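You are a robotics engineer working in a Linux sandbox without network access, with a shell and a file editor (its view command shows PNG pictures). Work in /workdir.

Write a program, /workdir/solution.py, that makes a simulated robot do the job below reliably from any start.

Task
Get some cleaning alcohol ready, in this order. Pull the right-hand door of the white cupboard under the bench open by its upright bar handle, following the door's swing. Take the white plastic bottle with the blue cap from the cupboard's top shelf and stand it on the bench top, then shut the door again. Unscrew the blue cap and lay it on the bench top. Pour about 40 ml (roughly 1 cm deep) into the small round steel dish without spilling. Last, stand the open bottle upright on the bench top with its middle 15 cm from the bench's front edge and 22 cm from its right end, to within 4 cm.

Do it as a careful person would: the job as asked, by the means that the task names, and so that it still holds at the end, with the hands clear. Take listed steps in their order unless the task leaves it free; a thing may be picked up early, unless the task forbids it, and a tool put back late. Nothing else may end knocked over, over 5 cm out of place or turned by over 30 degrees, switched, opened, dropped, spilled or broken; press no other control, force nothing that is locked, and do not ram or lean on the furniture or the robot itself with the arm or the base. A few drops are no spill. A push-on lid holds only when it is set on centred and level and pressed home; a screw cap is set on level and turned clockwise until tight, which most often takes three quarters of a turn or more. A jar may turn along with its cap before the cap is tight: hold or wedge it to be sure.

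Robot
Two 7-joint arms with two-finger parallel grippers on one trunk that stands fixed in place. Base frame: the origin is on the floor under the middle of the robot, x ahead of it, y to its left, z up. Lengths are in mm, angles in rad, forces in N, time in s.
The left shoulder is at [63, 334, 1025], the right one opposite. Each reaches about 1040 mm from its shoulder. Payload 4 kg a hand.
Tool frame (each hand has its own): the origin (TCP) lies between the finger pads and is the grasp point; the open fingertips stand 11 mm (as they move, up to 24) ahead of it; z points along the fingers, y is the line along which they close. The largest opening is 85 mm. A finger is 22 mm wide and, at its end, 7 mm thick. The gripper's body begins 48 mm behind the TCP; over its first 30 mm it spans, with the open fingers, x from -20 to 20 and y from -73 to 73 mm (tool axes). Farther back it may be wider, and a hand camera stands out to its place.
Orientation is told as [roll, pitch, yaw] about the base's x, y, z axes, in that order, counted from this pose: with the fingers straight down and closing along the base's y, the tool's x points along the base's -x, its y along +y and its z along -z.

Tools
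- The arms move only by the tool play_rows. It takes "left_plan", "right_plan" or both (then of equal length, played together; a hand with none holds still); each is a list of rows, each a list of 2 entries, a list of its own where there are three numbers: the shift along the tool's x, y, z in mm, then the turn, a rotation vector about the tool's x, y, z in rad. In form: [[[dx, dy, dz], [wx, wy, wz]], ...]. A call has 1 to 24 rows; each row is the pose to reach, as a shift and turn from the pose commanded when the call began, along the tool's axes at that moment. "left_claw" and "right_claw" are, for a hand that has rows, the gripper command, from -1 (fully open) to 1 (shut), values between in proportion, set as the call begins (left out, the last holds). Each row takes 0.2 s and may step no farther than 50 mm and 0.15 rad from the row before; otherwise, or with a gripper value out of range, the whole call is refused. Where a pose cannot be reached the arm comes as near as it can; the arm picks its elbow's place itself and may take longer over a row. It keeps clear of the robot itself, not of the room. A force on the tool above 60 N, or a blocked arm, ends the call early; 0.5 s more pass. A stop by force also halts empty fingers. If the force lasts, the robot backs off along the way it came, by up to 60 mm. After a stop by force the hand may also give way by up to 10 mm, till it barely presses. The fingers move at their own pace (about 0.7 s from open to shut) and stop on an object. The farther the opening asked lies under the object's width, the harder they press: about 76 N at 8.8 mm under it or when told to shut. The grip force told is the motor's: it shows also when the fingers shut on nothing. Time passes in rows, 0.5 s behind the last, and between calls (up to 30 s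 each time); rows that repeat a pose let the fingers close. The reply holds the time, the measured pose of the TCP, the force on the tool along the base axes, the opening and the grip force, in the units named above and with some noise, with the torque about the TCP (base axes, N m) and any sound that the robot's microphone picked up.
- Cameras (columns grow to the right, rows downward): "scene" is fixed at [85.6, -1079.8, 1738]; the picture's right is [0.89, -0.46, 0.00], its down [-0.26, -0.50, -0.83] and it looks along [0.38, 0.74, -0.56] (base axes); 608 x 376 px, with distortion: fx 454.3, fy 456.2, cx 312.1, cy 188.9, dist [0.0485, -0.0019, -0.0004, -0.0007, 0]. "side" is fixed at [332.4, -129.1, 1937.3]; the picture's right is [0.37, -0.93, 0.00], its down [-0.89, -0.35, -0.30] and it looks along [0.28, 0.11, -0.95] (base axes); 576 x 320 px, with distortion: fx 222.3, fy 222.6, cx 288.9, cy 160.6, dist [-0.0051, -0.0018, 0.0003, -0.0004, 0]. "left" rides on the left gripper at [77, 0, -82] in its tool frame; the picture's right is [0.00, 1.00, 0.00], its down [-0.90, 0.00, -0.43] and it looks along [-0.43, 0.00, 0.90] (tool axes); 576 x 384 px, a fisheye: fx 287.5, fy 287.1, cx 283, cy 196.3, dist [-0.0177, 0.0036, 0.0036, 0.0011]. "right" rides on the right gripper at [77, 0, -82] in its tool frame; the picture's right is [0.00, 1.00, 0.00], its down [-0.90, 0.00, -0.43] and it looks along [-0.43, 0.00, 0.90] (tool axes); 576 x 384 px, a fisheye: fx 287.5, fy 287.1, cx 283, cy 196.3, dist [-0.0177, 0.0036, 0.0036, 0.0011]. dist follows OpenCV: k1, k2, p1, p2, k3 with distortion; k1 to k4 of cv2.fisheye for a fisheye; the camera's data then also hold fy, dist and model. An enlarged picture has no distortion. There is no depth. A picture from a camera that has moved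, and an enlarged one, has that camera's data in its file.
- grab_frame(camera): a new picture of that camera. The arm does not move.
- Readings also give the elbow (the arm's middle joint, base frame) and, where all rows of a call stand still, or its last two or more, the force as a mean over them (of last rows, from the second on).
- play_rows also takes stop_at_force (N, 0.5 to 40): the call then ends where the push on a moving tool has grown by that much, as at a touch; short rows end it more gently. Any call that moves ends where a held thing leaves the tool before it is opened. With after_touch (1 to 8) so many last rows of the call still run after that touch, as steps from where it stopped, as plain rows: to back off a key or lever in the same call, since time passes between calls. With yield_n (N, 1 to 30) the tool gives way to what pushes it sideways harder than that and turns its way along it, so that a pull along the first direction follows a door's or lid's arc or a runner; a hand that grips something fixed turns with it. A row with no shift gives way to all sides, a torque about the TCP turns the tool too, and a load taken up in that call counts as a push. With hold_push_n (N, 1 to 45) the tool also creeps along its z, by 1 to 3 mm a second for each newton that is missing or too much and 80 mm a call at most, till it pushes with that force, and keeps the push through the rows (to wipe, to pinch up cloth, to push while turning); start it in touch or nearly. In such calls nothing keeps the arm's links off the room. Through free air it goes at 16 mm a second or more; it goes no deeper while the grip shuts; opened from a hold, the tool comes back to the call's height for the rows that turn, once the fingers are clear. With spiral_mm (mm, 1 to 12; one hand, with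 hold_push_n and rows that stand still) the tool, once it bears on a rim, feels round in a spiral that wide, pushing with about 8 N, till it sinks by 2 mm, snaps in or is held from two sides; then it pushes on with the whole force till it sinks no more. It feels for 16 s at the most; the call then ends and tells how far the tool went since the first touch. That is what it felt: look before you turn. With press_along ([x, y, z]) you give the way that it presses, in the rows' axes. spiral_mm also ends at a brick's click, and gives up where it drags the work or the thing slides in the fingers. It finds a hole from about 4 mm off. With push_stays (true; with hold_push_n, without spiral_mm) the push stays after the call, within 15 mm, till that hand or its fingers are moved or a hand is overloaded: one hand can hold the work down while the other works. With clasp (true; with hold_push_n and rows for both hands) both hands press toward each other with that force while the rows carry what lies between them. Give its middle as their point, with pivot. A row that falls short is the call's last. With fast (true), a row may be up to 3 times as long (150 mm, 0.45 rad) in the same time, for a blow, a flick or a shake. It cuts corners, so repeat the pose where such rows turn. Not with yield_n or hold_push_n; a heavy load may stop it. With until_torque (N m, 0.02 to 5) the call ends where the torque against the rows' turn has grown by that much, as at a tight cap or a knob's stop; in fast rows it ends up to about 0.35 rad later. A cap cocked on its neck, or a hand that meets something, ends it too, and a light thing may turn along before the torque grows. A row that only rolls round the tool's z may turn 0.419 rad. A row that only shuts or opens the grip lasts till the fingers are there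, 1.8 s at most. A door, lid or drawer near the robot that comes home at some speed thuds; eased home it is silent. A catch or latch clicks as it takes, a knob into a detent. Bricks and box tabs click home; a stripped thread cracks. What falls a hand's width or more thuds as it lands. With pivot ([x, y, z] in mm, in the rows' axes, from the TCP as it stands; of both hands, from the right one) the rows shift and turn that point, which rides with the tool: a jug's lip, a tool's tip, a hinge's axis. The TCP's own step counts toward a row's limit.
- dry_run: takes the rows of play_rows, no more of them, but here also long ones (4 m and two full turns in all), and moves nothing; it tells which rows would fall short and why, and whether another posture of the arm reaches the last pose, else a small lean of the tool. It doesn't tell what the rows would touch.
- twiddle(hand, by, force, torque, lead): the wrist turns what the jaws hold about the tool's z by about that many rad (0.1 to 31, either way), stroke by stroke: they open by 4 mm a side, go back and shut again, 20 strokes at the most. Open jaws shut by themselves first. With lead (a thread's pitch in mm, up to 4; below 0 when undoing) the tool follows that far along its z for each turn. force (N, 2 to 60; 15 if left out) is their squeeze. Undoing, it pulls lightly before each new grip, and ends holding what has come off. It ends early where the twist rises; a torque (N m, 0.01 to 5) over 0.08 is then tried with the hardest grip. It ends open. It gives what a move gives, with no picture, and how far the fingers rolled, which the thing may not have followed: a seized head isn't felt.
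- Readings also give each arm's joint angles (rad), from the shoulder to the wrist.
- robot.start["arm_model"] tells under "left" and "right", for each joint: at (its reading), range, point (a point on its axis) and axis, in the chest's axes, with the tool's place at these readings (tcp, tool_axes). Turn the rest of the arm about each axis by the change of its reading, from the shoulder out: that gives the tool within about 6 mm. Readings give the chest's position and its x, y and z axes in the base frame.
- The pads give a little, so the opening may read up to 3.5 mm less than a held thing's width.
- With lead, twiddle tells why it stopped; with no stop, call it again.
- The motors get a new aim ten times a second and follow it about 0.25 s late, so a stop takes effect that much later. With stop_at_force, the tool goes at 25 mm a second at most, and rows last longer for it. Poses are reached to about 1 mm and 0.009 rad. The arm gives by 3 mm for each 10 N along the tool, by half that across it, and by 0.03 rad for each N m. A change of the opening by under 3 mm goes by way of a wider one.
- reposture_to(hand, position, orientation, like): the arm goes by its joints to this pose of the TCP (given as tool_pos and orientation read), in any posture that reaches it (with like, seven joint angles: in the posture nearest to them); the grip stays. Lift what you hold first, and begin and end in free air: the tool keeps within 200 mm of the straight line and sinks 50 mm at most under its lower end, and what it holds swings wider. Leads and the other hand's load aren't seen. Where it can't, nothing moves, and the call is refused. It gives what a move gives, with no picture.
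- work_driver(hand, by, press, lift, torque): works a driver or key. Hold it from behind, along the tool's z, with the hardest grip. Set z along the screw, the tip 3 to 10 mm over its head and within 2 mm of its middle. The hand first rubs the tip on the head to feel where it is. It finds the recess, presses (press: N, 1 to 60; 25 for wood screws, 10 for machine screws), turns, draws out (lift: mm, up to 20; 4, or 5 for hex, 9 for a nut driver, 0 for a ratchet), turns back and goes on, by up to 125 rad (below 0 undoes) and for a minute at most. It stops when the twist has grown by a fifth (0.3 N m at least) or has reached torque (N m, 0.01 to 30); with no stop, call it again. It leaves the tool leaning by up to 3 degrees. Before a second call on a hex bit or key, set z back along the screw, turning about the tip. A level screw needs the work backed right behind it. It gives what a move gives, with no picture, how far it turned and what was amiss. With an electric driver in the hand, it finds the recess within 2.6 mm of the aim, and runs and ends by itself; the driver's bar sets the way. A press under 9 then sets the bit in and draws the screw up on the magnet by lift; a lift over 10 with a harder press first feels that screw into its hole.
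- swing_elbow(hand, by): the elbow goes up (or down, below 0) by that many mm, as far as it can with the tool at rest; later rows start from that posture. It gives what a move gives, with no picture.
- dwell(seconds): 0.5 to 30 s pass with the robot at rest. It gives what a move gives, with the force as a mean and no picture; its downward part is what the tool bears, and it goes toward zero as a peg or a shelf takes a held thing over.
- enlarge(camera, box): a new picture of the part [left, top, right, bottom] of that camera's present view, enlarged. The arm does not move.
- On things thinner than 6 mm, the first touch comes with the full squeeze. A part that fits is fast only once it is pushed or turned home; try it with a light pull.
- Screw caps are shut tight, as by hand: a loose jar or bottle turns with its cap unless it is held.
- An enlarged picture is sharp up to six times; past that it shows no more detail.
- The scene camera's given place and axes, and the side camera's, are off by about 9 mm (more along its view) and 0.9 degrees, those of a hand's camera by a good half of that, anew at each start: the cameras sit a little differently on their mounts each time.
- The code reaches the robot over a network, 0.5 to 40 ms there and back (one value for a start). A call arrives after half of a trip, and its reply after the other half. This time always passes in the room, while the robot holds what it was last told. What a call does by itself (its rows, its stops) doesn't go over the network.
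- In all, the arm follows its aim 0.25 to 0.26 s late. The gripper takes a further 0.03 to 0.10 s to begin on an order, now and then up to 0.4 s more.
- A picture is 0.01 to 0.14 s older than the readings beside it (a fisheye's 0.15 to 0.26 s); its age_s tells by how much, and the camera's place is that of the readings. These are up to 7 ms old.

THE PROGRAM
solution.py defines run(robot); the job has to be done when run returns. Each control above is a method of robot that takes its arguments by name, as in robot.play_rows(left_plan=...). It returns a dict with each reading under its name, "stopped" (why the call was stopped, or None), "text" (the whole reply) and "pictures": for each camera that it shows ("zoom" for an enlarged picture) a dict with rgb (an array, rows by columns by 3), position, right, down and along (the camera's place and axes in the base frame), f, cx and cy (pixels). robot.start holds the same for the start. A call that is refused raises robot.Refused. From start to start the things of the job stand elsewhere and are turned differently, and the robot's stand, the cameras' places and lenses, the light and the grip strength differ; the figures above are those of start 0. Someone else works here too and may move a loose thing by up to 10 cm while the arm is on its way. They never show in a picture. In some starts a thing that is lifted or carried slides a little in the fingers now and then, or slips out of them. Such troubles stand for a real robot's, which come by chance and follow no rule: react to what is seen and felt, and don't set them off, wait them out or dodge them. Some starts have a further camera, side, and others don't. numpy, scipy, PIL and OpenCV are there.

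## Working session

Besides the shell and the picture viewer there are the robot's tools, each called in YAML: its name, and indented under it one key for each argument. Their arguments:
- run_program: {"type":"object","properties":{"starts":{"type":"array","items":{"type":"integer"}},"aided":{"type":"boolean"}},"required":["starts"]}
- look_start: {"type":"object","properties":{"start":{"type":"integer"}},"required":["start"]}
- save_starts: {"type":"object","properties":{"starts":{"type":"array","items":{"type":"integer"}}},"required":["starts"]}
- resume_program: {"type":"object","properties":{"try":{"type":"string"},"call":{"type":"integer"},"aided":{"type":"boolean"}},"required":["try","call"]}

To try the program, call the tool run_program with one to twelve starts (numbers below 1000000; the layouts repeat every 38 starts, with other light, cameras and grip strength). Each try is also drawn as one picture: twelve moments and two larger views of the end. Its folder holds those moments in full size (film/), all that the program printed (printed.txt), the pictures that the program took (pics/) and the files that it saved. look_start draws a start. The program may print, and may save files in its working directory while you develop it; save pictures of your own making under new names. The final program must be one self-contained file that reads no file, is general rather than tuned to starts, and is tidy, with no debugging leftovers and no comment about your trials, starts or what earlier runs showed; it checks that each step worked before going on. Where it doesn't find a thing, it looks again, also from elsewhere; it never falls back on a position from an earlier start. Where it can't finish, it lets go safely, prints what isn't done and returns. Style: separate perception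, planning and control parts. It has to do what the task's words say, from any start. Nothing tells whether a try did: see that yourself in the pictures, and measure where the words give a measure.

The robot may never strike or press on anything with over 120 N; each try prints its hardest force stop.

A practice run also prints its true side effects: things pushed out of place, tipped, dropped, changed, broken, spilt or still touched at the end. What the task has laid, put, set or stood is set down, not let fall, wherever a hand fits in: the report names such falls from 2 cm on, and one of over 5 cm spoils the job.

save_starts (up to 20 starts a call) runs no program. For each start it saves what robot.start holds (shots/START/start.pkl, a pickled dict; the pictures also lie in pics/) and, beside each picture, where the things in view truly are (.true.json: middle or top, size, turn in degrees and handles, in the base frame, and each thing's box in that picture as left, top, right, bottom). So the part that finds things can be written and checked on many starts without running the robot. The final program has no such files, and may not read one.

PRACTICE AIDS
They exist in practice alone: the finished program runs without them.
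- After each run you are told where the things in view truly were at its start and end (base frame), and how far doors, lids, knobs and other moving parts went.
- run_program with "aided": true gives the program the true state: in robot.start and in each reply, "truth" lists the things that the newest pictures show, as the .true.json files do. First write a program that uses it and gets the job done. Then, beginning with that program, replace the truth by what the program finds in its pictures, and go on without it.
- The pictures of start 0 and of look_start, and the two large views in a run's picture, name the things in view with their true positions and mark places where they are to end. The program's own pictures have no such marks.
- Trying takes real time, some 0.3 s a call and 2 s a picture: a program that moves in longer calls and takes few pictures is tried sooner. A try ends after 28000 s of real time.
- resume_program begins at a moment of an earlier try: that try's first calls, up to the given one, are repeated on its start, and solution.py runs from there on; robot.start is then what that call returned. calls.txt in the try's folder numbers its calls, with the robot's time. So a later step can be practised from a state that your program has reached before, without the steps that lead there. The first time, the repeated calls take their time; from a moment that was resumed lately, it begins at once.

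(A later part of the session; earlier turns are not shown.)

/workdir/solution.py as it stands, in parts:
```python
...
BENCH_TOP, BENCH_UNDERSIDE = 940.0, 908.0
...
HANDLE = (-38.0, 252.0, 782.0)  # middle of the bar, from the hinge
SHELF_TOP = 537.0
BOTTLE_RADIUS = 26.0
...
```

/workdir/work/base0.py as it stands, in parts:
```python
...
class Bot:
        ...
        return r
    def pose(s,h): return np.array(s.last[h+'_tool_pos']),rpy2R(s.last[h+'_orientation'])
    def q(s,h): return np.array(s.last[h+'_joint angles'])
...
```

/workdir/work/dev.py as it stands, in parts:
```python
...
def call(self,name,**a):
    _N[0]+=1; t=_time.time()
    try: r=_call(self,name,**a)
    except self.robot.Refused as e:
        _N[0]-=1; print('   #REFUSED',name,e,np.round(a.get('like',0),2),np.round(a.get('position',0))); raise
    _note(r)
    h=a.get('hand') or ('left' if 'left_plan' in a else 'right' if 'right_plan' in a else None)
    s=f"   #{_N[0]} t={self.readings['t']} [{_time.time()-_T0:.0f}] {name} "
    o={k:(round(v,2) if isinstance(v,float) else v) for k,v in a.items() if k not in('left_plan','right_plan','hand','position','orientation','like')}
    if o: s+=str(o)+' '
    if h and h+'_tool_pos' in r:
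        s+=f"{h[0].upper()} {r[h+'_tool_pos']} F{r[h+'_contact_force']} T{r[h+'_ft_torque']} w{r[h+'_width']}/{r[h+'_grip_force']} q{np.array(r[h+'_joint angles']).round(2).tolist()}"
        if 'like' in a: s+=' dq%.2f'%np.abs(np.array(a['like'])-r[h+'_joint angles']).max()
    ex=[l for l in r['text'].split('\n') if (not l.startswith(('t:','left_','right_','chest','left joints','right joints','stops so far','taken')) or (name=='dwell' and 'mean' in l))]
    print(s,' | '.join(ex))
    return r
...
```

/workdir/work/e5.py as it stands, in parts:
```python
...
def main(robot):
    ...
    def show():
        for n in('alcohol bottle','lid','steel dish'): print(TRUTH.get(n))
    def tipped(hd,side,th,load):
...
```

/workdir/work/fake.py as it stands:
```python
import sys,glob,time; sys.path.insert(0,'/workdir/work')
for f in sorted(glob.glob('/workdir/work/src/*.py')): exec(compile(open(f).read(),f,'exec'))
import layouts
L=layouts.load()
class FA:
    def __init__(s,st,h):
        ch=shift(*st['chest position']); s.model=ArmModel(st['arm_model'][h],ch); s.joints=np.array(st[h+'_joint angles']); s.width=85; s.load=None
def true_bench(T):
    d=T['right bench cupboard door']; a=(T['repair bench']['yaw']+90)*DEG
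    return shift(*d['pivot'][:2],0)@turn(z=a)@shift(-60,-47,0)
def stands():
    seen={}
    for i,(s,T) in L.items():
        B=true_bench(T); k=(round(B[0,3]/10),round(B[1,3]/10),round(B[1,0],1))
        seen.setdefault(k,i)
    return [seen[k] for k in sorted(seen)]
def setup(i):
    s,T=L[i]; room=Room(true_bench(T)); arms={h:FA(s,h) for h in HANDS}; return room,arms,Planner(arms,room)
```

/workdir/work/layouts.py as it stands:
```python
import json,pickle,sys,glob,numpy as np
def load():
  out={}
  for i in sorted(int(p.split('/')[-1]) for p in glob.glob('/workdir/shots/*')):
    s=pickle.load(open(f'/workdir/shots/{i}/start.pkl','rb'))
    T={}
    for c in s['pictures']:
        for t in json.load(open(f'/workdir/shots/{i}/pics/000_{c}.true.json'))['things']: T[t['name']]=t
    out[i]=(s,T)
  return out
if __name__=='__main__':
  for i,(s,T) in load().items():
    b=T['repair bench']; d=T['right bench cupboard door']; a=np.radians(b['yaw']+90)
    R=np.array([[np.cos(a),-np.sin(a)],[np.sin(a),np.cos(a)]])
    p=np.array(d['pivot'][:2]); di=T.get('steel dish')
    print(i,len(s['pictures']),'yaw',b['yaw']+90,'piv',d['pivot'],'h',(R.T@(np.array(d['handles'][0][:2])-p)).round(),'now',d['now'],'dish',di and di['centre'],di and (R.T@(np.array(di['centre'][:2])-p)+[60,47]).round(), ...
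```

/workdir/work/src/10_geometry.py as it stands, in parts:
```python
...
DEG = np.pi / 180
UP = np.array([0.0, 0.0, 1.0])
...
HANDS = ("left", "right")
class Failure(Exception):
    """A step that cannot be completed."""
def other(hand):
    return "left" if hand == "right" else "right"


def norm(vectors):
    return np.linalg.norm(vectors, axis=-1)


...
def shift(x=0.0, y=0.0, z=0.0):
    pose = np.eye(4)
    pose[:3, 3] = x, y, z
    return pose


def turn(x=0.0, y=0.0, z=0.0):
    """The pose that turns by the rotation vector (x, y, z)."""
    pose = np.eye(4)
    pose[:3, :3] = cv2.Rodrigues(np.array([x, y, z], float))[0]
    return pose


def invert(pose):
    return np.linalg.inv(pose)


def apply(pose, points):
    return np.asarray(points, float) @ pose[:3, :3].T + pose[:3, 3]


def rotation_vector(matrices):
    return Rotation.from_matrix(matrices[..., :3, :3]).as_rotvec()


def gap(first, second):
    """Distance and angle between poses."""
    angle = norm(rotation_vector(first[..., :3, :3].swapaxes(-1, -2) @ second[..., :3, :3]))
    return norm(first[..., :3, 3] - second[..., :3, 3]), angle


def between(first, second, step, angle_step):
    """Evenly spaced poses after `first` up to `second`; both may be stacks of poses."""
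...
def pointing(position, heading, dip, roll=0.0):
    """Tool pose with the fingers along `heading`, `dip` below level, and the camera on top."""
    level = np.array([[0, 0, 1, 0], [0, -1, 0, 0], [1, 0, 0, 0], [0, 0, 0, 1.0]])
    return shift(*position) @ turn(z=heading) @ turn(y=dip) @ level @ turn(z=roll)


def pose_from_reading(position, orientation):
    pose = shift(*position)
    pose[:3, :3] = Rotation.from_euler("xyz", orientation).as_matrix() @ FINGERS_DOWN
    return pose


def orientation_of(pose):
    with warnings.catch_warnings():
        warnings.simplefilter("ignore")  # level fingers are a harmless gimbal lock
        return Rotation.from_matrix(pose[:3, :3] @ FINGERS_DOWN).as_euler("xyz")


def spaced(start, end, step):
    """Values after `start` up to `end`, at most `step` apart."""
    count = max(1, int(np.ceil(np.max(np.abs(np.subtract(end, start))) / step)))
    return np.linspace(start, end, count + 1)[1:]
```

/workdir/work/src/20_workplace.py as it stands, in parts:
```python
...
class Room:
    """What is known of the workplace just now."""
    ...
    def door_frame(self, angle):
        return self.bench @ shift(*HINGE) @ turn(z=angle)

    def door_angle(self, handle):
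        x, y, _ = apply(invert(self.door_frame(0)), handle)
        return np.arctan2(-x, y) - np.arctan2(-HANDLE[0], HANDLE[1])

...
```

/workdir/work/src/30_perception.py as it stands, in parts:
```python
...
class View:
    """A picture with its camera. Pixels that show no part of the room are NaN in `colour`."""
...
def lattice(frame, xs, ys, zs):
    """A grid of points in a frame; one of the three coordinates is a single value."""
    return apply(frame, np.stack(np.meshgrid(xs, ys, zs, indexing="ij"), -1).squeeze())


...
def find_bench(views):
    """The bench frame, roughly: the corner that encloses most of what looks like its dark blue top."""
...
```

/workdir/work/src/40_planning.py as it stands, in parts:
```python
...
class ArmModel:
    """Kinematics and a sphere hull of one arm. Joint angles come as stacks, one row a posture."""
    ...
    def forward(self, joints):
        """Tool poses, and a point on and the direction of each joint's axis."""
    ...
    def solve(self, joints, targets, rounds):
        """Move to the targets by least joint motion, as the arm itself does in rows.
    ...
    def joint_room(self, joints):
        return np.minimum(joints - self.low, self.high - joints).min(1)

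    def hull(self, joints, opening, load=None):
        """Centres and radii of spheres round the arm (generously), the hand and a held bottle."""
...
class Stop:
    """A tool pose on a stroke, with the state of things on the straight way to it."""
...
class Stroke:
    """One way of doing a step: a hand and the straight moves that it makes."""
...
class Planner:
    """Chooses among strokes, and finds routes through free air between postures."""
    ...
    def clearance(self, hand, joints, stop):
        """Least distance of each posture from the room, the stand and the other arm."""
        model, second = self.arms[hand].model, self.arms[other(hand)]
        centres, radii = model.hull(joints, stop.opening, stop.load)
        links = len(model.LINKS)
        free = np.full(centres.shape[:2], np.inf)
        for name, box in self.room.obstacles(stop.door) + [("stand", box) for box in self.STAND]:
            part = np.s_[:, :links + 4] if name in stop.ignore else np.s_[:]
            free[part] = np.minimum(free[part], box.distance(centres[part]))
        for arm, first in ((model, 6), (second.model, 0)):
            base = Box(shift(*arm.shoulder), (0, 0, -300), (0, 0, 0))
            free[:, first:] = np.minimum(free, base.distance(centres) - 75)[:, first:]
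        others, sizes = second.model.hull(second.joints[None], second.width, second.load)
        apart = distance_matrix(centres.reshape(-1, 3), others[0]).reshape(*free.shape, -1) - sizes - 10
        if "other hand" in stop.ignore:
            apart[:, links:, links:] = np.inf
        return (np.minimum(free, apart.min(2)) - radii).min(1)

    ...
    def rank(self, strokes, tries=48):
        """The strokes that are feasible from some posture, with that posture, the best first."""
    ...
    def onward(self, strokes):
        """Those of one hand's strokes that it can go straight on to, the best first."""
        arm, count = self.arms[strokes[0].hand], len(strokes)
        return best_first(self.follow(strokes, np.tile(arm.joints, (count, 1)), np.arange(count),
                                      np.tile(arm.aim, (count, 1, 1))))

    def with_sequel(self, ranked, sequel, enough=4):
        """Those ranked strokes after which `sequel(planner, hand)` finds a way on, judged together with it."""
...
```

View /workdir/work/m.png

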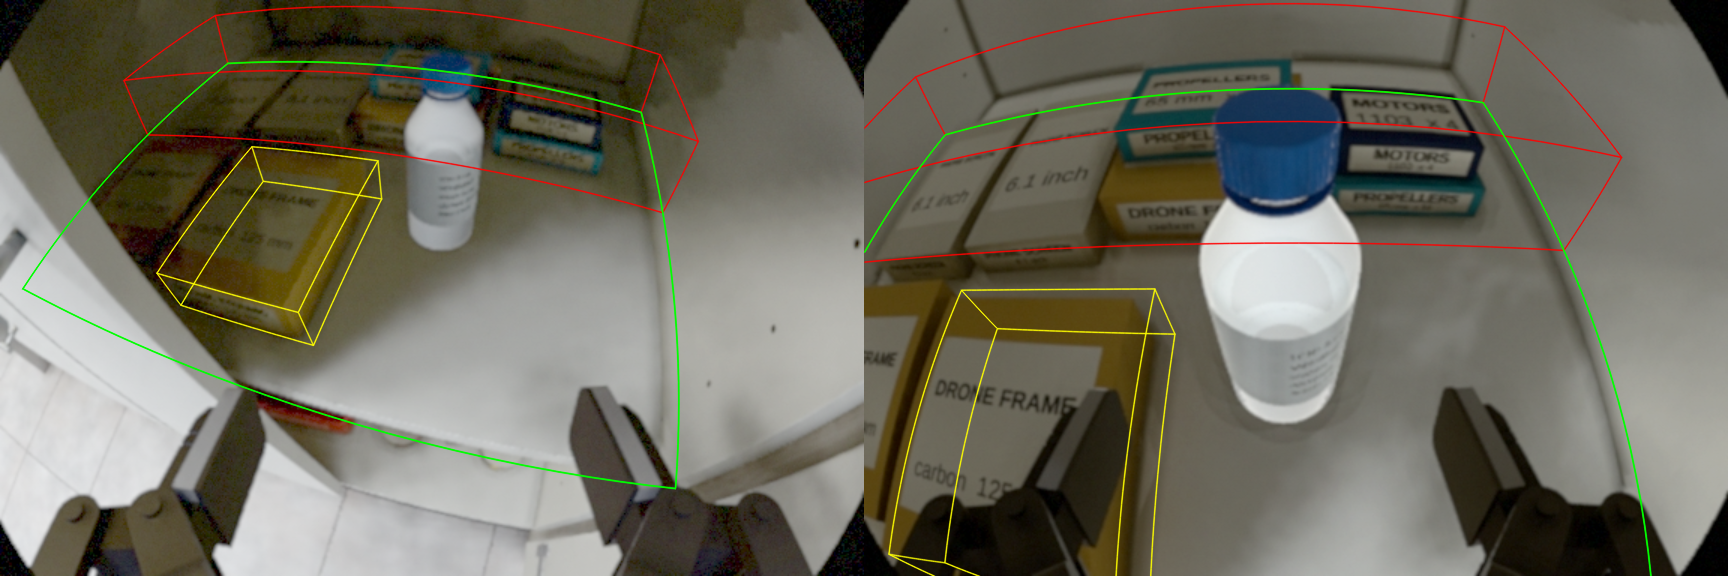

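```bash
cd /workdir && cat > work/src/45_strokes.py <<'E'
# ======================================================================================
# Planning: the ways in which each step may be done
# ======================================================================================

GRASP_HEIGHT = 66.0  # above the bottle's foot
CARRY_HEIGHT = 55.0  # of the bottle's foot above the bench top
TILT_DRY, TILT_MOST = 55 * DEG, 93 * DEG  # nothing runs out at the first; the second is never passed
BESIDE_HAND = ("other hand",)


def degrees(*values):
    return np.array(values) * DEG


def lookout_strokes(hand, heading):
    """A high view ahead, taken before anything is known of the room."""
    place = (380, 280 if hand == "left" else -280, 1400)
    return [Stroke(hand, [Stop(pointing(place, heading, dip))], cost=dip) for dip in degrees(45, 55, 65)]


def parking_strokes(hand):
    side = 1 if hand == "left" else -1
    return [Stroke(hand, [Stop(pointing((250, side * 620, 1280), side * heading, 80 * DEG, roll))])
            for heading, roll in product(degrees(30, 60, 90), degrees(0, 180))]


def viewing_strokes(hands, target, bearing, roll=0.0):
    """Views of a point on the bench, preferably steep, near and along `bearing`."""
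    strokes = []
    for hand, swerve, dip, distance in product(hands, degrees(0, 30, -30, 60, -60), degrees(65, 48, 32), (340, 450, 600)):
        eye = pointing(target, bearing + swerve, dip, roll) @ shift(z=-distance)
        cost = 0.4 * abs(swerve) - 0.7 * dip + distance / 500
        strokes.append(Stroke(hand, [Stop(eye @ turn(y=15 * DEG) @ shift(-77, 0, 82))], cost))
    return strokes


def peering_strokes(room):
    """Views of the top shelf from the cupboard's opening, and from farther in."""
    return [Stroke(hand, [Stop(room.bench @ pointing(place, heading, dip)) for place in ((30, 210, 690), (45, 210, 630))],
                   cost=0.5 * abs(heading) + dip)
            for hand, heading, dip in product(HANDS, degrees(-45, -30, -15, 0, 15), degrees(15, 22, 30))]


def door_strokes(room, end):
    """Close on the handle, carry it round the hinge to the angle `end`, and draw back."""
    strokes = []
    angles = np.r_[room.door, spaced(room.door, end, 3 * DEG)]
    for hand, roll, dip, heading, drift in product(HANDS, degrees(0, 180), degrees(10, 30, 42, 52),
                                                   degrees(-30, -15, 0, 15, 30, 45), (0, -0.45, -0.8)):
        stops = [Stop(room.door_frame(angle) @ pointing(HANDLE, heading + drift * (angle - min(angles)), dip, roll)
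                      @ shift(z=-4), HANDLE_WIDTH, door=angle, ignore=("handle",)) for angle in angles]
        first, last = replace(stops[0], opening=40), replace(stops[-1], opening=35)
        strokes.append(Stroke(hand, [replace(first, pose=first.pose @ shift(z=-70)), first, *stops[1:],
                                     replace(last, pose=last.pose @ shift(z=-60))]))
    return strokes


def taking_strokes(room):
    """Close on the standing bottle from the side and raise it a little."""
    foot = room.places["bottle"]
    dips = degrees(8, 18) if foot[2] > BENCH_UNDERSIDE else degrees(12, 20, 28)
    strokes = []
    for hand, dip, heading in product(HANDS, dips, degrees(*range(-72, 73, 12))):
        grasp = pointing(foot + GRASP_HEIGHT * UP, heading_of(room.bench[:3, 0]) + heading, dip) @ shift(z=-3)
        raised = Stop(shift(z=15) @ grasp, 2 * BOTTLE_RADIUS, invert(grasp) @ shift(*foot), ignore=("bottle", "shelf", "top"))
        strokes.append(Stroke(hand, [Stop(grasp @ shift(z=-75)), Stop(grasp, ignore=("bottle",)), raised], cost=0.5 * dip))
    return strokes


def holding(arm, foot, heading, lean=np.eye(4), ignore=()):
    """The stop at which the held bottle has its foot there, the fingers pointing along `heading` before the lean."""
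    tool = invert(arm.load)
    pose = shift(*foot) @ lean @ turn(z=heading - heading_of(tool[:3, 2])) @ tool
    return Stop(pose, 2 * BOTTLE_RADIUS, arm.load, ignore=ignore)


def righted(arm):
    """The held bottle upright at carrying height, above where the hand is now."""
    return holding(arm, (*arm.aim[:2, 3], BENCH_TOP + CARRY_HEIGHT), heading_of(arm.aim[:3, 2]), ignore=("top", "dish", "cap"))


def headings_about(planner):
    return heading_of(planner.room.bench[:3, 0]) + degrees(*range(-75, 76, 15))


def leaving_strokes(planner, hand):
    """Bring the held bottle from the shelf to the cupboard's opening."""
    arm, bench = planner.arms[hand], planner.room.bench
    raised = Stop(shift(z=40) @ arm.aim, arm.width, arm.load, ignore=("bottle", "shelf", "stock"))
    return planner.onward([
        Stroke(hand, [raised, holding(arm, apply(bench, (depth, across, 620)), heading_of(arm.aim[:3, 2]) + swerve,
                                      ignore=("bottle",))], cost=depth / 400)
        for depth, across, swerve in product((60, 110), (190, 235), degrees(0, -20, 20))])


def free_spots(room, thing, room_for_hand):
    """Points of the bench top where a thing may be set down, and how cramped each one is."""
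    spots = room.bare
    cramped = np.zeros(len(spots))
    neighbours = {**room.places, "bottle": apply(room.bench, GOAL)} if thing == "cap" else room.places
    for name, place in neighbours.items():
        if name != thing:
            cramped += np.maximum(SIZES[name][0] + room_for_hand - norm(spots - place), 0) / 20
    return spots, cramped


def reach(arm, points):
    return norm((points - arm.model.shoulder)[..., :2])


def spread_out(spots, costs, count):
    """The cheapest spots that lie well apart, each with its cost."""
    chosen = []
    for number in np.argsort(costs):
        if len(chosen) < count and all(norm(spots[number] - spot) > 55 for spot, _ in chosen):
            chosen.append((spots[number], costs[number]))
    return chosen


def working_spots(planner, holder):
    """Spots where one hand can hold the bottle from the side and the other come at it from above."""
    spots, cramped = free_spots(planner.room, "bottle", 95)
    from_side, from_above = (reach(planner.arms[hand], spots) for hand in (holder, other(holder)))
    strain = np.maximum(np.abs(from_side - 780) - 90, 0) + np.maximum(np.abs(from_above - 540) - 50, 0)
    return spread_out(spots, cramped + strain / 200, 3)


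def standing_strokes(planner, hand, spots):
    """Stand the held bottle on one of the spots and draw the open hand back."""
    arm, strokes = planner.arms[hand], []
    for (spot, cost), heading in product(spots, headings_about(planner)):
        down = holding(arm, spot, heading, ignore=("top",))
        strokes.append(Stroke(hand, [holding(arm, spot + CARRY_HEIGHT * UP, heading), down, Stop(down.pose),
                                     Stop(down.pose @ shift(z=-75))], cost, details=(spot, heading)))
    return strokes


def going_on(planner, strokes):
    """Those strokes that the hand can go straight on to, keeping the bottle upright."""
    first = righted(planner.arms[strokes[0].hand])
    return planner.onward([replace(stroke, stops=[first, *stroke.stops]) for stroke in strokes])


def placing_strokes(planner, hand):
    """Stand the held bottle on its goal, or as near to it as the dish allows."""
    offsets = [(0, 0)] + [22 * np.array([np.cos(angle), np.sin(angle)]) for angle in degrees(*range(0, 360, 60))]
    spots = [(apply(planner.room.bench @ shift(*offset), GOAL), norm(offset) / 40) for offset in offsets]
    return going_on(planner, standing_strokes(planner, hand, spots))


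def offering_strokes(planner, hand):
    """Hold the bottle just off the bench, leaning towards the other arm as far as that needs."""
    arm, strokes = planner.arms[hand], []
    for (spot, cost), heading, tilt in product(working_spots(planner, hand), headings_about(planner), degrees(0, 8, 16, 24)):
        lean = leaning(heading_of(planner.arms[other(hand)].model.shoulder - spot), tilt)
        if reach(planner.arms[other(hand)], spot) < 610 + 480 * np.sin(tilt):
            offered = holding(arm, spot + (8 + BOTTLE_RADIUS * tilt) * UP, heading, lean, ignore=("top",))
            strokes.append(Stroke(hand, [holding(arm, spot + CARRY_HEIGHT * UP, heading), offered], cost + 0.5 * tilt))
    return planner.with_sequel(going_on(planner, strokes), uncapping_strokes, enough=1)


def uncapping_strokes(planner, holder):
    """Close on the cap of the held bottle from above, with room to roll a quarter turn and to lift it off."""
    arm, strokes = planner.arms[holder], []
    for heading in heading_of(invert(arm.load)[:3, 2]) + degrees(90, -90):
        grasp = arm.aim @ arm.load @ pointing((0, 0, CAP_SEAT + CAP_GRASP), heading, 90 * DEG)
        rolled = grasp @ turn(z=-95 * DEG)
        poses = [grasp @ shift(z=-50), grasp, rolled, rolled @ shift(z=-50)]
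        strokes.append(Stroke(other(holder), [Stop(pose, 55, ignore=BESIDE_HAND) for pose in poses]))
    return planner.rank(strokes)


def over_cap(arm, place, heading, tilt):
    """Tool pose that has a cap on the bench between its fingertips, leaning towards the shoulder."""
    lean = leaning(heading_of(arm.model.shoulder - place), tilt)
    return shift(*place + CAP_RADIUS * np.sin(tilt) * UP) @ lean @ pointing((0, 0, CAP_GRASP), heading, 90 * DEG)


def cap_strokes(planner, hands, spots):
    """Come down on one of the spots with or for the cap, and go up again."""
    strokes = []
    for hand, (spot, cost), heading, tilt in product(hands, spots, degrees(*range(0, 360, 45)), degrees(0, 10, 20, 30)):
        down = over_cap(planner.arms[hand], spot, heading, tilt)
        strokes.append(Stroke(hand, [Stop(down @ shift(z=-70), 55), Stop(down, 55, ignore=("top", "cap"))], cost + 1.5 * tilt))
    return planner.rank(strokes, tries=12)


def laying_strokes(planner, hand):
    spots, cramped = free_spots(planner.room, "cap", 110)
    holder = planner.arms[other(hand)]
    cramped += np.maximum(150 - norm((spots - holder.aim[:3, 3])[:, :2]), 0) / 20
    strain = np.maximum(np.abs(reach(planner.arms[hand], spots) - 540) - 80, 0)
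    return cap_strokes(planner, [hand], spread_out(spots, cramped + strain / 100, 5))


def tipped(arm, dish, heading, side, tilt):
    """The stop at which the bottle leans by `tilt` to one `side` of the fingers, its lip just over the dish."""
    lean = leaning(heading + side, tilt)
    ahead = turn(z=heading + side)[:3, 0]
    lip = apply(lean, NECK_RADIUS * ahead + BOTTLE_HEIGHT * UP)
    height = max(DISH_HEIGHT + 36, lip[2] + BOTTLE_RADIUS * np.sin(tilt) + 18 + 37 * np.cos(tilt) ** 2)
    return holding(arm, dish - 8 * ahead + height * UP - lip, heading, lean)


def pouring_strokes(planner, hand):
    arm, dish = planner.arms[hand], planner.room.places["dish"]
    return going_on(planner, [
        Stroke(hand, [tipped(arm, dish, heading, side, tilt) for tilt in np.linspace(0, TILT_MOST, 5)],
               cost=0.4 * abs(abs(side) - 75 * DEG), details=(heading, side))
        for heading, side in product(headings_about(planner), degrees(55, -55, 72, -72, 90, -90))])


E
sed -i 's/^GRASP_HEIGHT = 66.0  # above the bottle.s foot/GRASP_HEIGHT, CAP_GRASP = 66.0, 24.0  # of the grasp point above the foot of the bottle and of the cap/' work/src/45_strokes.py
python3 - <<'E'
p='/workdir/work/src/10_geometry.py'; s=open(p).read()
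s=s.replace('''def invert(pose):''','''def leaning(heading, angle):
    """The turn that tips an upright thing by `angle` towards `heading`."""
    return turn(-angle * np.sin(heading), angle * np.cos(heading))


def heading_of(vector):
    return np.arctan2(vector[1], vector[0])


def invert(pose):''')
open(p,'w').write(s)
E
cat > work/src/50_control.py <<'E'
# ======================================================================================
# Control
# ======================================================================================

class Link:
    """The connection to the robot; keeps the newest readings."""

    def __init__(self, robot):
        self.robot = robot
        self.readings = dict(robot.start)

    def call(self, name, **arguments):
        reply = getattr(self.robot, name)(**arguments)
        self.readings.update(reply)
        return reply


class Eyes:
    """Takes pictures."""

    def __init__(self, link, arms):
        self.link, self.arms = link, arms
        self.mounts = {camera: np.eye(4) for camera in link.readings["pictures"]}

    def look(self, *cameras):
        self.link.call("dwell", seconds=0.5)
        hulls = [arm.model.hull(arm.joints[None], arm.width) for arm in self.arms.values()]
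        hulls = [(centres[0], radii) for centres, radii in hulls]
        return [View(self.link.call("grab_frame", camera=camera)["pictures"][camera], self.mounts[camera], hulls)
                for camera in cameras]


class Arm:
    """Moves one hand. A move that is stopped, falls short or loses what is held raises Failure."""

    GIVE = np.array([0.15, 0.15, 0.3])  # mm for each newton along the tool's axes

    def __init__(self, link, hand):
        self.link, self.hand = link, hand
        chest = shift(*link.readings["chest position"])
        chest[:3, :3] = np.array(link.readings["chest axes"]).T
        self.model = ArmModel(link.readings["arm_model"][hand], chest)
        self.aim = self.pose  # the commanded pose, from which rows are counted
        self.held = None  # the name of what the fingers are closed on
        self.held_width = 0.0
        self.load = None  # the held bottle's foot in the tool frame

    def reading(self, name):
        return np.array(self.link.readings[f"{self.hand}_{name}"], float)

    @property
    def pose(self):
        return pose_from_reading(self.reading("tool_pos"), self.reading("orientation"))

    @property
    def joints(self):
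        return self.reading("joint angles")

    @property
    def width(self):
        return float(self.reading("width"))

    def check_hold(self):
        if self.held and self.width < self.held_width - 3.5:
            name, self.held, self.load = self.held, None, None
            raise Failure(f"the {name} has left the {self.hand} hand")

    def play(self, poses, **options):
        """Play one row for each pose; tells whether a touch that was asked for ended them."""
        for first in range(0, len(poses), 24):
            part = poses[first:first + 24]
            steps = invert(self.aim) @ np.array(part)
            rows = [[step[:3, 3].tolist(), rotation_vector(step).tolist()] for step in steps]
            stopped = self.link.call("play_rows", **{f"{self.hand}_plan": rows}, **options)["stopped"]
            astray = gap(self.pose, part[-1])[0] > 12
            self.aim = self.pose if stopped or astray else part[-1]
            self.check_hold()
            if stopped and "stop_at_force" in options:
                return True
            if stopped or astray:
                raise Failure(stopped or f"the {self.hand} hand fell short")
        return False

    def move(self, *poses, step=25.0, angle_step=0.08, **options):
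        """Go straight through the poses; tells whether a touch that was asked for ended the move."""
        rows = [self.aim]
        for pose in poses:
            rows += between(rows[-1], pose, step, angle_step)
        return self.play(rows[1:], **options)

    def travel(self, route, piece=0.7):
        """Follow a route by the joints, in pieces short enough to stay close to it."""
        for start, end in zip(route, route[1:]):
            for joints in spaced(start, end, piece):
                pose = self.model.forward(joints[None])[0][0]
                try:
                    stopped = self.link.call("reposture_to", hand=self.hand, position=pose[:3, 3].tolist(),
                                             orientation=orientation_of(pose).tolist(), like=joints.tolist())["stopped"]
                except self.link.robot.Refused as refusal:
                    if piece < 0.05:
                        raise Failure(f"the {self.hand} arm cannot go on: {refusal}") from refusal
                    self.travel([self.joints, joints], piece / 2.5)
                    continue
                self.aim = self.pose if stopped else pose
                self.check_hold()
                if stopped:
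                    raise Failure(stopped)

    def open(self, opening=85.0):
        self.held = self.load = None
        if abs(self.width - opening) > 3:
            self.play([self.aim] * 2, **{f"{self.hand}_claw": float(np.clip(1 - 2 * opening / 85, -1, 1))})

    def seize(self, name, width):
        """Close on a thing of that width, and make sure that it is between the fingers."""
        self.open(width - 7)
        if not width - 3.6 < self.width < width + 4:
            raise Failure(f"the {self.hand} hand closed to {self.width:.0f} mm and not on the {name}")
        self.held, self.held_width = name, self.width

    def mean_force(self, seconds):
        forces = []
        for _ in range(parts := int(np.ceil(seconds / 30))):
            self.link.call("dwell", seconds=seconds / parts)
            forces.append(self.reading("mean force"))
        self.check_hold()
        return np.mean(forces, axis=0)

    def ease(self):
        """Give way to what the fingers are closed on; returns the shift that this took."""
        before = self.aim
        for _ in range(3):
            force = self.mean_force(0.5)
            if norm(force) < 3:
                break
            self.move(self.aim @ shift(*force @ self.aim[:3, :3] * self.GIVE))
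        return self.aim @ invert(before)

    def lower_onto(self, pose):
        """Lower what is held to about that pose, until it bears on the bench."""
        early = self.move(shift(z=9) @ pose, step=5, stop_at_force=5)
        if not early and not self.move(shift(z=-20) @ pose, step=1.5, stop_at_force=3):
            raise Failure(f"the {self.held} met nothing to rest on")
        if self.aim[2, 3] > pose[2, 3] + 20:
            raise Failure(f"the {self.held} met something above the bench top")


E
cat > work/src/60_job.py <<'E'
# ======================================================================================
# The job
# ======================================================================================

DOSE = 40.0  # ml
NEWTONS_PER_ML = 0.79 * 9.81e-3
ML_PER_RADIAN = 450.0  # what more runs out of the bottle as it is tipped further


class Job:
    """The steps of the job. Each one takes things up as it finds them, so it can be tried again."""

    def __init__(self, robot):
        self.link = Link(robot)
        self.arms = {hand: Arm(self.link, hand) for hand in HANDS}
        self.eyes = Eyes(self.link, self.arms)
        self.room = Room()
        self.planner = Planner(self.arms, self.room)
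        self.capped = True
        self.poured = 0.0

    def steps(self):
        return [("find the bench and the dish", self.survey),
                ("open the cupboard door", lambda: self.swing_door(DOOR_OPEN)),
                ("stand the bottle on the bench", self.fetch_bottle),
                ("shut the cupboard door", lambda: self.swing_door(0.0)),
                ("unscrew the cap", self.unscrew_cap),
                ("lay the cap on the bench", self.lay_cap),
                ("pour the alcohol", self.pour),
                ("stand the open bottle in its place", self.place_bottle)]

    # ---- moving about

    def holder(self, name):
        return next((arm for arm in self.arms.values() if arm.held == name), None)

    def free_hands(self):
        return [hand for hand, arm in self.arms.items() if not arm.held]

    def begin(self, ranked, purpose):
        """Bring a hand to the start of the best stroke that it can get to."""
        for stroke in ranked[:8]:
            arm = self.arms[stroke.hand]
            route = self.planner.route(stroke.hand, stroke.start, Stop(arm.aim, arm.width, arm.load))
            if route:
                arm.travel(route)
                return stroke, arm
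        raise Failure(f"no clear way to {purpose}")

    def park(self):
        for hand in self.free_hands():
            strokes = parking_strokes(hand)
            if gap(self.arms[hand].aim, strokes[0].poses[0])[0] > 20:
                self.begin(self.planner.rank(strokes), "draw the hand clear")[1].open()

    def seek(self, name, find, around):
        """Look for a thing on the bench from one side after another, and note its place."""
        for bearing in heading_of(self.room.bench[:3, 0]) + degrees(0, 50, -50):
            strokes = viewing_strokes(self.free_hands(), around, bearing)
            _, arm = self.begin(self.planner.rank(strokes, tries=12), f"look for the {name}")
            place = find(self.eyes.look(arm.hand))
            if place is not None:
                self.room.places[name] = place
                return self.park()
        raise Failure(f"the {name} is not to be seen")

    # ---- the bench

    def survey(self):
        """Find the bench from afar; then, from close by, true the hand cameras and measure it."""
        self.room.bench, overviews = None, []
        for heading in degrees(0, 40, -40):
            for hand in HANDS:
                self.begin(self.planner.rank(lookout_strokes(hand, heading)), "look for the bench")
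            overviews += self.eyes.look(*self.eyes.mounts)
            self.room.bench = find_bench(overviews)
            if self.room.bench is not None:
                break
        else:
            raise Failure("the bench is not to be seen")
        rough, close_ups = self.room.bench, []
        for hand in HANDS:
            views = []
            for along, bearing, roll in ((480, -35, 0), (380, -25, 80), (220, 25, -80), (150, 35, 0)):
                strokes = viewing_strokes([hand], apply(rough, (110, along, BENCH_TOP)),
                                          heading_of(rough[:3, 0]) + bearing * DEG, roll * DEG)
                self.begin(self.planner.rank(strokes, tries=12), "look at the bench")
                views += self.eyes.look(hand)
            self.eyes.mounts[hand] = find_mount(views, rough)
            close_ups += views
            self.park()
        self.room.bench = measure_bench(close_ups, rough)
        self.room.bare = find_bare_spots(close_ups, self.room.bench)
        dish = find_dish(close_ups, self.room.bench)
        if dish is None:
            self.seek_dish()
        else:
            self.room.places["dish"] = dish

    def seek_dish(self):
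        around = self.room.places.get("dish", apply(self.room.bench, (140, 600, BENCH_TOP)))
        self.seek("dish", lambda views: find_dish(views, self.room.bench), around)

    # ---- the door

    def swing_door(self, angle):
        """Take the door to that angle by its handle, with a new grasp on the way."""
        if min(self.room.door, angle) + 10 * DEG < DOOR_AJAR < max(self.room.door, angle) - 10 * DEG:
            self.carry_handle(DOOR_AJAR)
        self.carry_handle(angle)

    def carry_handle(self, angle):
        self.park()
        stroke, arm = self.begin(self.planner.rank(door_strokes(self.room, angle), tries=24), "reach the handle")
        _, grasp, *arc, clear = stroke.poses
        arm.open(45)
        offset = find_handle(self.eyes.look(arm.hand)[0], self.room.door_frame(self.room.door))
        if offset is None:
            raise Failure("the handle is not to be seen")
        if arm.move(shift(*offset) @ grasp, step=5, stop_at_force=10):
            raise Failure("the hand met something on its way to the handle")
        arm.seize("handle", HANDLE_WIDTH)
        arm.ease()
        misfit = shift(*arm.aim[:3, 3] - grasp[:3, 3])
        try:
            arm.move(*[misfit @ pose for pose in arc[:-1]], step=8)
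            arm.move(misfit @ arc[-1], step=3)
        finally:
            self.room.door = self.room.door_angle(apply(invert(misfit) @ arm.pose, (0, 0, 4)))
        arm.open(35)
        arm.move(misfit @ clear, step=15)
        offset = find_handle(self.eyes.look(arm.hand)[0], self.room.door_frame(angle))
        if offset is not None and norm(offset) > 12:
            raise Failure("the door has not stayed where it was put")

    # ---- the bottle

    def see_bottle(self, hand, level):
        return find_standing_bottle(self.eyes.look(hand)[0], self.room.bench, level, self.capped)

    def seek_bottle(self):
        """Find the standing bottle: on the bench if it has got there, else on the shelf."""
        self.park()
        last = self.room.places.get("bottle")
        if last is not None and last[2] > BENCH_UNDERSIDE:
            return self.seek("bottle", lambda views: find_standing_bottle(views[0], self.room.bench, BENCH_TOP, self.capped), last)
        stroke, arm = self.begin(self.planner.rank(peering_strokes(self.room)), "look into the cupboard")
        for pose in stroke.poses:
            arm.move(pose)
            foot = self.see_bottle(arm.hand, SHELF_TOP)
            if foot is not None:
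                self.room.places["bottle"] = foot
                return None
        raise Failure("the bottle is not to be seen on the shelf")

    def take_bottle(self, sequel):
        """Pick the bottle up in a way that lets `sequel` follow, looking again at each stage."""
        for _ in range(4):
            strokes, planned = taking_strokes(self.room), self.room.places["bottle"]
            ranked = self.planner.rank(strokes, tries=24)
            del self.room.places["bottle"]
            ranked = self.planner.with_sequel(ranked, sequel)
            self.room.places["bottle"] = planned
            stroke, arm = self.begin(ranked, "take the bottle")
            arm.open()
            _, grasp, raised = stroke.stops
            for short in (35, 0):
                foot = self.see_bottle(arm.hand, planned[2])
                if foot is None or norm(foot - planned) > 12:
                    break
                self.room.places["bottle"] = foot
                arm.move(shift(*foot - planned) @ grasp.pose @ shift(z=-short), step=12)
            else:
                arm.seize("bottle", 2 * BOTTLE_RADIUS)
                arm.load = raised.load
                del self.room.places["bottle"]
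                self.watch_load(arm)
                arm.move(shift(z=15) @ arm.aim, step=5)
                return arm
            arm.move(stroke.poses[0])
            if foot is None:
                self.seek_bottle()
            else:
                self.room.places["bottle"] = foot
        raise Failure("the bottle is never where it was seen")

    def watch_load(self, arm):
        """See how the bottle lies in the fingers now."""
        view, = self.eyes.look(arm.hand)
        arm.check_hold()
        arm.load = invert(arm.pose) @ find_held_bottle(view, arm.pose, arm.load, self.capped)
        return view

    def bottle_ready_for(self, sequel):
        """The arm that holds the bottle and its best stroke of `sequel`; takes a new grasp if need be."""
        arm = self.holder("bottle")
        if arm and not sequel(self.planner, arm.hand):
            self.set_bottle_aside()
            self.park()
        arm = self.holder("bottle") or self.take_bottle(sequel)
        self.watch_load(arm)
        ranked = sequel(self.planner, arm.hand)
        if not ranked:
            raise Failure("no clear way on with the bottle")
        return arm, ranked[0]

    def stand_bottle(self, arm, stroke):
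        """Finish a standing stroke from above its spot, and see that the bottle stands."""
        self.watch_load(arm)
        spot, heading = stroke.details
        arm.move(holding(arm, spot + 25 * UP, heading).pose, step=10)
        arm.lower_onto(holding(arm, spot, heading).pose)
        self.room.places["bottle"] = spot
        arm.open()
        arm.move(arm.aim @ shift(z=-75), step=12)
        foot = self.see_bottle(arm.hand, BENCH_TOP)
        if foot is None:
            self.seek_bottle()
        else:
            self.room.places["bottle"] = foot

    def set_bottle_aside(self):
        """Stand the held bottle where either hand can take it again."""
        arm = self.holder("bottle")
        spots = [spot for hand in HANDS for spot in working_spots(self.planner, hand)]
        strokes = standing_strokes(self.planner, arm.hand, spots)
        ranked = going_on(self.planner, strokes) if arm.aim[2, 3] > BENCH_TOP else []
        if ranked:
            stroke = ranked[0]
            arm.move(*stroke.poses[:2], step=15)
        else:
            stroke, _ = self.begin(self.planner.rank(strokes, tries=12) if self.capped else [], "set the bottle down")
        self.stand_bottle(arm, stroke)

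    def fetch_bottle(self):
        if not self.holder("bottle"):
            self.seek_bottle()
            if self.room.places["bottle"][2] > BENCH_UNDERSIDE:
                return
            arm, stroke = self.bottle_ready_for(leaving_strokes)
            arm.move(*stroke.poses, step=15)
        self.set_bottle_aside()

    def place_bottle(self):
        arm, stroke = self.bottle_ready_for(placing_strokes)
        arm.move(*stroke.poses[:2], step=15, angle_step=0.05)
        self.stand_bottle(arm, stroke)
        self.park()
        if norm(self.room.places["bottle"] - apply(self.room.bench, GOAL)) > 32:
            raise Failure("the bottle stands too far from its place")

    # ---- the cap

    def unscrew_cap(self):
        if not self.capped:
            return
        self.park()
        holder, offer = self.bottle_ready_for(offering_strokes)
        holder.move(*offer.poses, step=15, angle_step=0.05)
        self.watch_load(holder)
        planned = holder.aim @ holder.load
        stroke, arm = self.begin(uncapping_strokes(self.planner, holder.hand), "reach the cap")
        arm.open(55)
        self.watch_load(holder)
        arm.move(*holder.pose @ holder.load @ invert(planned) @ stroke.poses[:2], step=8)
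        arm.seize("cap", 2 * CAP_RADIUS)
        arm.ease()
        arm.held = None
        for _ in range(3):
            told = self.link.call("twiddle", hand=arm.hand, by=-12, force=40, lead=-3)["text"]
            arm.aim = arm.pose
            if "come off" in told:
                break
        else:
            raise Failure("the cap does not come off")
        arm.held, self.capped = "cap", False
        arm.move(arm.aim @ shift(z=-45), step=5)

    def lay_cap(self):
        arm = self.holder("cap")
        stroke, _ = self.begin(laying_strokes(self.planner, arm.hand), "lay the cap down")
        above, down = stroke.poses
        arm.move(shift(z=25) @ down, step=10)
        arm.lower_onto(down)
        self.room.places["cap"] = np.r_[apply(arm.aim, (0, 0, CAP_GRASP))[:2], BENCH_TOP]
        arm.open(55)
        arm.move(above, step=12)
        place = find_cap(self.eyes.look(arm.hand)[0], self.room.bench)
        if place is None:
            raise Failure("the cap is not to be seen on the bench")
        self.room.places["cap"] = place

    # ---- pouring

    def pour(self):
        self.park()
        arm, stroke = self.bottle_ready_for(pouring_strokes)

        def tip(*tilts, angle_step=0.05):
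            arm.move(*[tipped(arm, self.room.places["dish"], *stroke.details, tilt).pose for tilt in tilts],
                     step=15, angle_step=angle_step)

        def check_aim():
            dish = find_dish([self.watch_load(arm)], self.room.bench)
            if dish is None or norm(dish - self.room.places["dish"]) > 15:
                raise Failure("the dish is not under the bottle")
            self.room.places["dish"] = dish

        arm.move(*stroke.poses[:2], step=15, angle_step=0.05)
        tilt = TILT_DRY
        tip(*spaced(0, tilt, 10 * DEG))
        try:
            check_aim()
            tare = arm.mean_force(90)[2] - self.poured * NEWTONS_PER_ML
            step = 15 * DEG
            while self.poured < DOSE - 3:
                if tilt + step > TILT_MOST:
                    raise Failure("no more runs out of the bottle")
                check_aim()
                tilt += step
                tip(tilt, angle_step=0.015)
                self.poured = (arm.mean_force(8)[2] - tare) / NEWTONS_PER_ML
                if self.poured > DOSE - 22:
                    self.poured = (arm.mean_force(45)[2] - tare) / NEWTONS_PER_ML
                step = min(1.5 * DEG, (DOSE - self.poured) / ML_PER_RADIAN)
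        finally:
            if arm.held:
                tip(*spaced(tilt, 0, 10 * DEG))


def run(robot):
    job = Job(robot)
    for name, step in job.steps():
        step()
E
```

```text
(no output)
```

```bash
cd /workdir && cat > work/sim.py <<'E'
# offline kinematic stand-in for planning tests: python3 work/sim.py seed layouts...
import os; os.environ['OMP_NUM_THREADS']=os.environ['OPENBLAS_NUM_THREADS']='1'
exec(open('/workdir/work/fake.py').read())
np.set_printoptions(suppress=True,precision=2,linewidth=200)
class Fake:
    class Refused(Exception): pass
    def __init__(s,i,rng,move):
        s.start,T=L[i]; s.B=true_bench(T); s.a={h:FA(s.start,h) for h in HANDS}; s.t=0; s.rng=rng; s.move=move
        s.aim={h:a.model.forward(a.joints[None])[0][0] for h,a in s.a.items()}
        s.dish=np.r_[T['steel dish']['centre'][:2],940.]
        s.uv=(rng.uniform(110,335),rng.uniform(110,300)) if move else (rng.uniform(140,270),rng.uniform(200,270))
        s.bottle=shift(*apply(s.B,(*s.uv,537))); s.att=None; s.most=0; s.cap=None
    def shove(s,p,keep,far):
        for _ in range(99):
            q=p+turn(z=s.rng.uniform(0,7))[:3,0]*s.rng.uniform(40,100); u,v,_=apply(invert(s.B),q)
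            if 42<u<250 and v>45 and norm(q-keep)>far: return q
        return p
    def out(s,**k):
        r=dict(stopped=None,text='',t=s.t)
        if s.att: s.bottle=s.aim[s.att[0]]@s.att[1]
        for h,a in s.a.items():
            P=s.aim[h]; r.update({h+'_tool_pos':P[:3,3],h+'_orientation':orientation_of(P),h+'_width':a.width,h+'_joint angles':a.joints,h+'_mean force':[0,0,0],h+'_grip_force':50})
        if s.att:
            if s.cap is not None: s.most=max(s.most,np.arccos(min(1,s.bottle[2,2]))/DEG)
            r[s.att[0]+'_mean force']=[0,0,-1.5+max(0,s.most-78.5)*.061]
        return {**r,**k}
    def go(s,h,P):
        a=s.a[h]; q,ok,_=a.model.solve(a.joints[None],P[None],6); a.joints=q[0]; s.aim[h]=P
        if not ok[0] or a.model.joint_room(q)[0]<0: LOG.append('!!UNREACH')
    def play_rows(s,stop_at_force=None,**k):
        h='left' if 'left_plan' in k else 'right'; A=s.aim[h]; s.t+=.5
        for d,w in k[h+'_plan']:
            s.go(h,A@shift(*d)@turn(*w)); s.t+=.2; s.out()
            if stop_at_force and ((s.att and s.att[0]==h and s.bottle[2,3]<940) or (s.a[h].width==30 and s.aim[h][2,3]<965)): return s.out(stopped='touch')
        if h+'_claw' in k:
            w=(1-k[h+'_claw'])*42.5
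            for t in (12,30,52):
                if abs(w-(t-7))<.5: w=t
            s.a[h].width=w
            if w==52: s.att=(h,invert(s.aim[h])@s.bottle)
            elif s.att and s.att[0]==h: s.att=None; s.bottle[2,3]=940
            elif w==55: s.cap=np.r_[apply(s.aim[h],(0,0,24))[:2],940]
        return s.out()
    def reposture_to(s,hand,like,**k):
        a=s.a[hand]; s.t+=.7+np.abs(a.joints-like).max()/.7; a.joints=np.array(like); s.aim[hand]=a.model.forward(a.joints[None])[0][0]; return s.out()
    def dwell(s,seconds): s.t+=seconds; return s.out()
    def twiddle(s,hand,**k):
        for _ in range(8): s.go(hand,s.aim[hand]@turn(z=-.2))
        s.t+=47; return s.out(text='it has come off')
Eyes.look=lambda s,*c:[None]*len(c)
find_bench=lambda v:W.B; measure_bench=lambda v,b:W.B; find_mount=lambda *a:np.eye(4); find_dish=lambda *a:W.dish; find_handle=lambda *a:np.zeros(3)
find_bare_spots=lambda v,B:lattice(B,np.arange(60,231,10.),np.arange(70,800,10.),940).reshape(-1,3)
find_standing_bottle=lambda *a:W.bottle[:3,3].copy(); find_held_bottle=lambda *a:W.bottle; find_cap=lambda *a:W.cap
_b=Job.begin; _r=Job.bottle_ready_for
def b(s,r,p):
    st,a=_b(s,r,p)
    if 'clear' not in p and ('look' not in p or st.margin<.8): LOG.append(f'{p.split()[0]}-{p.split()[-1]}:{st.hand[0]}{st.margin:.1f}')
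    return st,a
def r(s,q):
    a,st=_r(s,q); LOG.append(f'{q.__name__[:4]}:{st.margin:.1f}'); return a,st
Job.begin=b; Job.bottle_ready_for=r
if __name__=='__main__':
  seed=int(sys.argv[1])
  for i in (map(int,sys.argv[2:]) if sys.argv[2:] else stands()):
    W=Fake(i,np.random.default_rng(seed*100+i),seed>=10); LOG=[]; job=Job(W); t=time.time()
    for n,(name,step) in enumerate(job.steps()):
        if W.move and 'shut' in name:
            if W.rng.random()<.5: W.bottle[:3,3]=W.shove(W.bottle[:3,3],W.dish,85)
            else: W.dish=W.shove(W.dish,W.bottle[:3,3],85); job.room.places['dish']=W.dish
        for k in range(3):
            try: step(); break
            except Failure as f: LOG.append(f'!![{name}: {f}]')
        else: break
    print(i,np.round(W.uv),' '.join(LOG),f'sim {W.t:.0f} cpu {time.time()-t:.0f}',flush=True)
E
(timeout 550 python3 work/sim.py 0 8 27 2 12 10 26 3 > /tmp/a.txt 2>&1 & timeout 550 python3 work/sim.py 0 5 0 7 37 1 6 24 > /tmp/b.txt 2>&1; wait); cat /tmp/a.txt /tmp/b.txt | sed 's/reach-handle/H/g' | cut -c1-500
```

```text
8 [183. 269.] H:l0.9 !![open the cupboard door: the hand met something on its way to the handle] H:l0.9 !![open the cupboard door: the hand met something on its way to the handle] H:l0.9 !![open the cupboard door: the hand met something on its way to the handle] sim 120 cpu 7
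27 [231. 222.] H:l1.0 !![open the cupboard door: the hand met something on its way to the handle] H:l1.0 !![open the cupboard door: the hand met something on its way to the handle] H:l1.0 !![open the cupboard door: the hand met something on its way to the handle] sim 100 cpu 6
2 [174. 221.] H:l0.9 !![open the cupboard door: the hand met something on its way to the handle] H:l0.9 !![open the cupboard door: the hand met something on its way to the handle] H:l0.9 !![open the cupboard door: the hand met something on its way to the handle] sim 98 cpu 8
12 [173. 266.] H:l0.9 !![open the cupboard door: the hand met something on its way to the handle] H:l0.9 !![open the cupboard door: the hand met something on its way to the handle] H:l0.9 !![open the cupboard door: the hand met something on its way to the handle] sim 106 cpu 9
10 [264. 215.] H:l1.0 !![open the cupboard door: the hand met something on its way to the handle] H:l1.0 !![open the cupboard door: the hand met something on its way to the handle] H:l1.0 !![open the cupboard door: the hand met something on its way to the handle] sim 94 cpu 7
26 [204. 216.] H:l0.9 !![open the cupboard door: the hand met something on its way to the handle] H:l0.9 !![open the cupboard door: the hand met something on its way to the handle] H:l0.9 !![open the cupboard door: the hand met something on its way to the handle] sim 123 cpu 7
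3 [151. 217.] H:l1.0 !![open the cupboard door: the hand met something on its way to the handle] H:l1.0 !![open the cupboard door: the hand met something on its way to the handle] H:l1.0 !![open the cupboard door: the hand met something on its way to the handle] sim 107 cpu 7
5 [245. 257.] H:l1.0 !![open the cupboard door: the hand met something on its way to the handle] H:l1.0 !![open the cupboard door: the hand met something on its way to the handle] H:l1.0 !![open the cupboard door: the hand met something on its way to the handle] sim 95 cpu 7
0 [223. 219.] H:l1.0 !![open the cupboard door: the hand met something on its way to the handle] H:l1.0 !![open the cupboard door: the hand met something on its way to the handle] H:l1.0 !![open the cupboard door: the hand met something on its way to the handle] sim 120 cpu 7
7 [221. 263.] H:l1.0 !![open the cupboard door: the hand met something on its way to the handle] H:l1.0 !![open the cupboard door: the hand met something on its way to the handle] H:l1.0 !![open the cupboard door: the hand met something on its way to the handle] sim 94 cpu 7
37 [232. 246.] H:r1.0 !![open the cupboard door: the hand met something on its way to the handle] H:r1.0 !![open the cupboard door: the hand met something on its way to the handle] H:r1.0 !![open the cupboard door: the hand met something on its way to the handle] sim 99 cpu 6
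1 [207. 267.] H:l1.0 !![open the cupboard door: the hand met something on its way to the handle] H:l1.0 !![open the cupboard door: the hand met something on its way to the handle] H:l1.0 !![open the cupboard door: the hand met something on its way to the handle] sim 92 cpu 9
6 [210. 224.] H:r1.0 !![open the cupboard door: the hand met something on its way to the handle] H:r1.0 !![open the cupboard door: the hand met something on its way to the handle] H:r1.0 !![open the cupboard door: the hand met something on its way to the handle] sim 103 cpu 8
24 [183. 228.] H:l1.0 !![open the cupboard door: the hand met something on its way to the handle] H:l1.0 !![open the cupboard door: the hand met something on its way to the handle] H:l1.0 !![open the cupboard door: the hand met something on its way to the handle] sim 107 cpu 8
```

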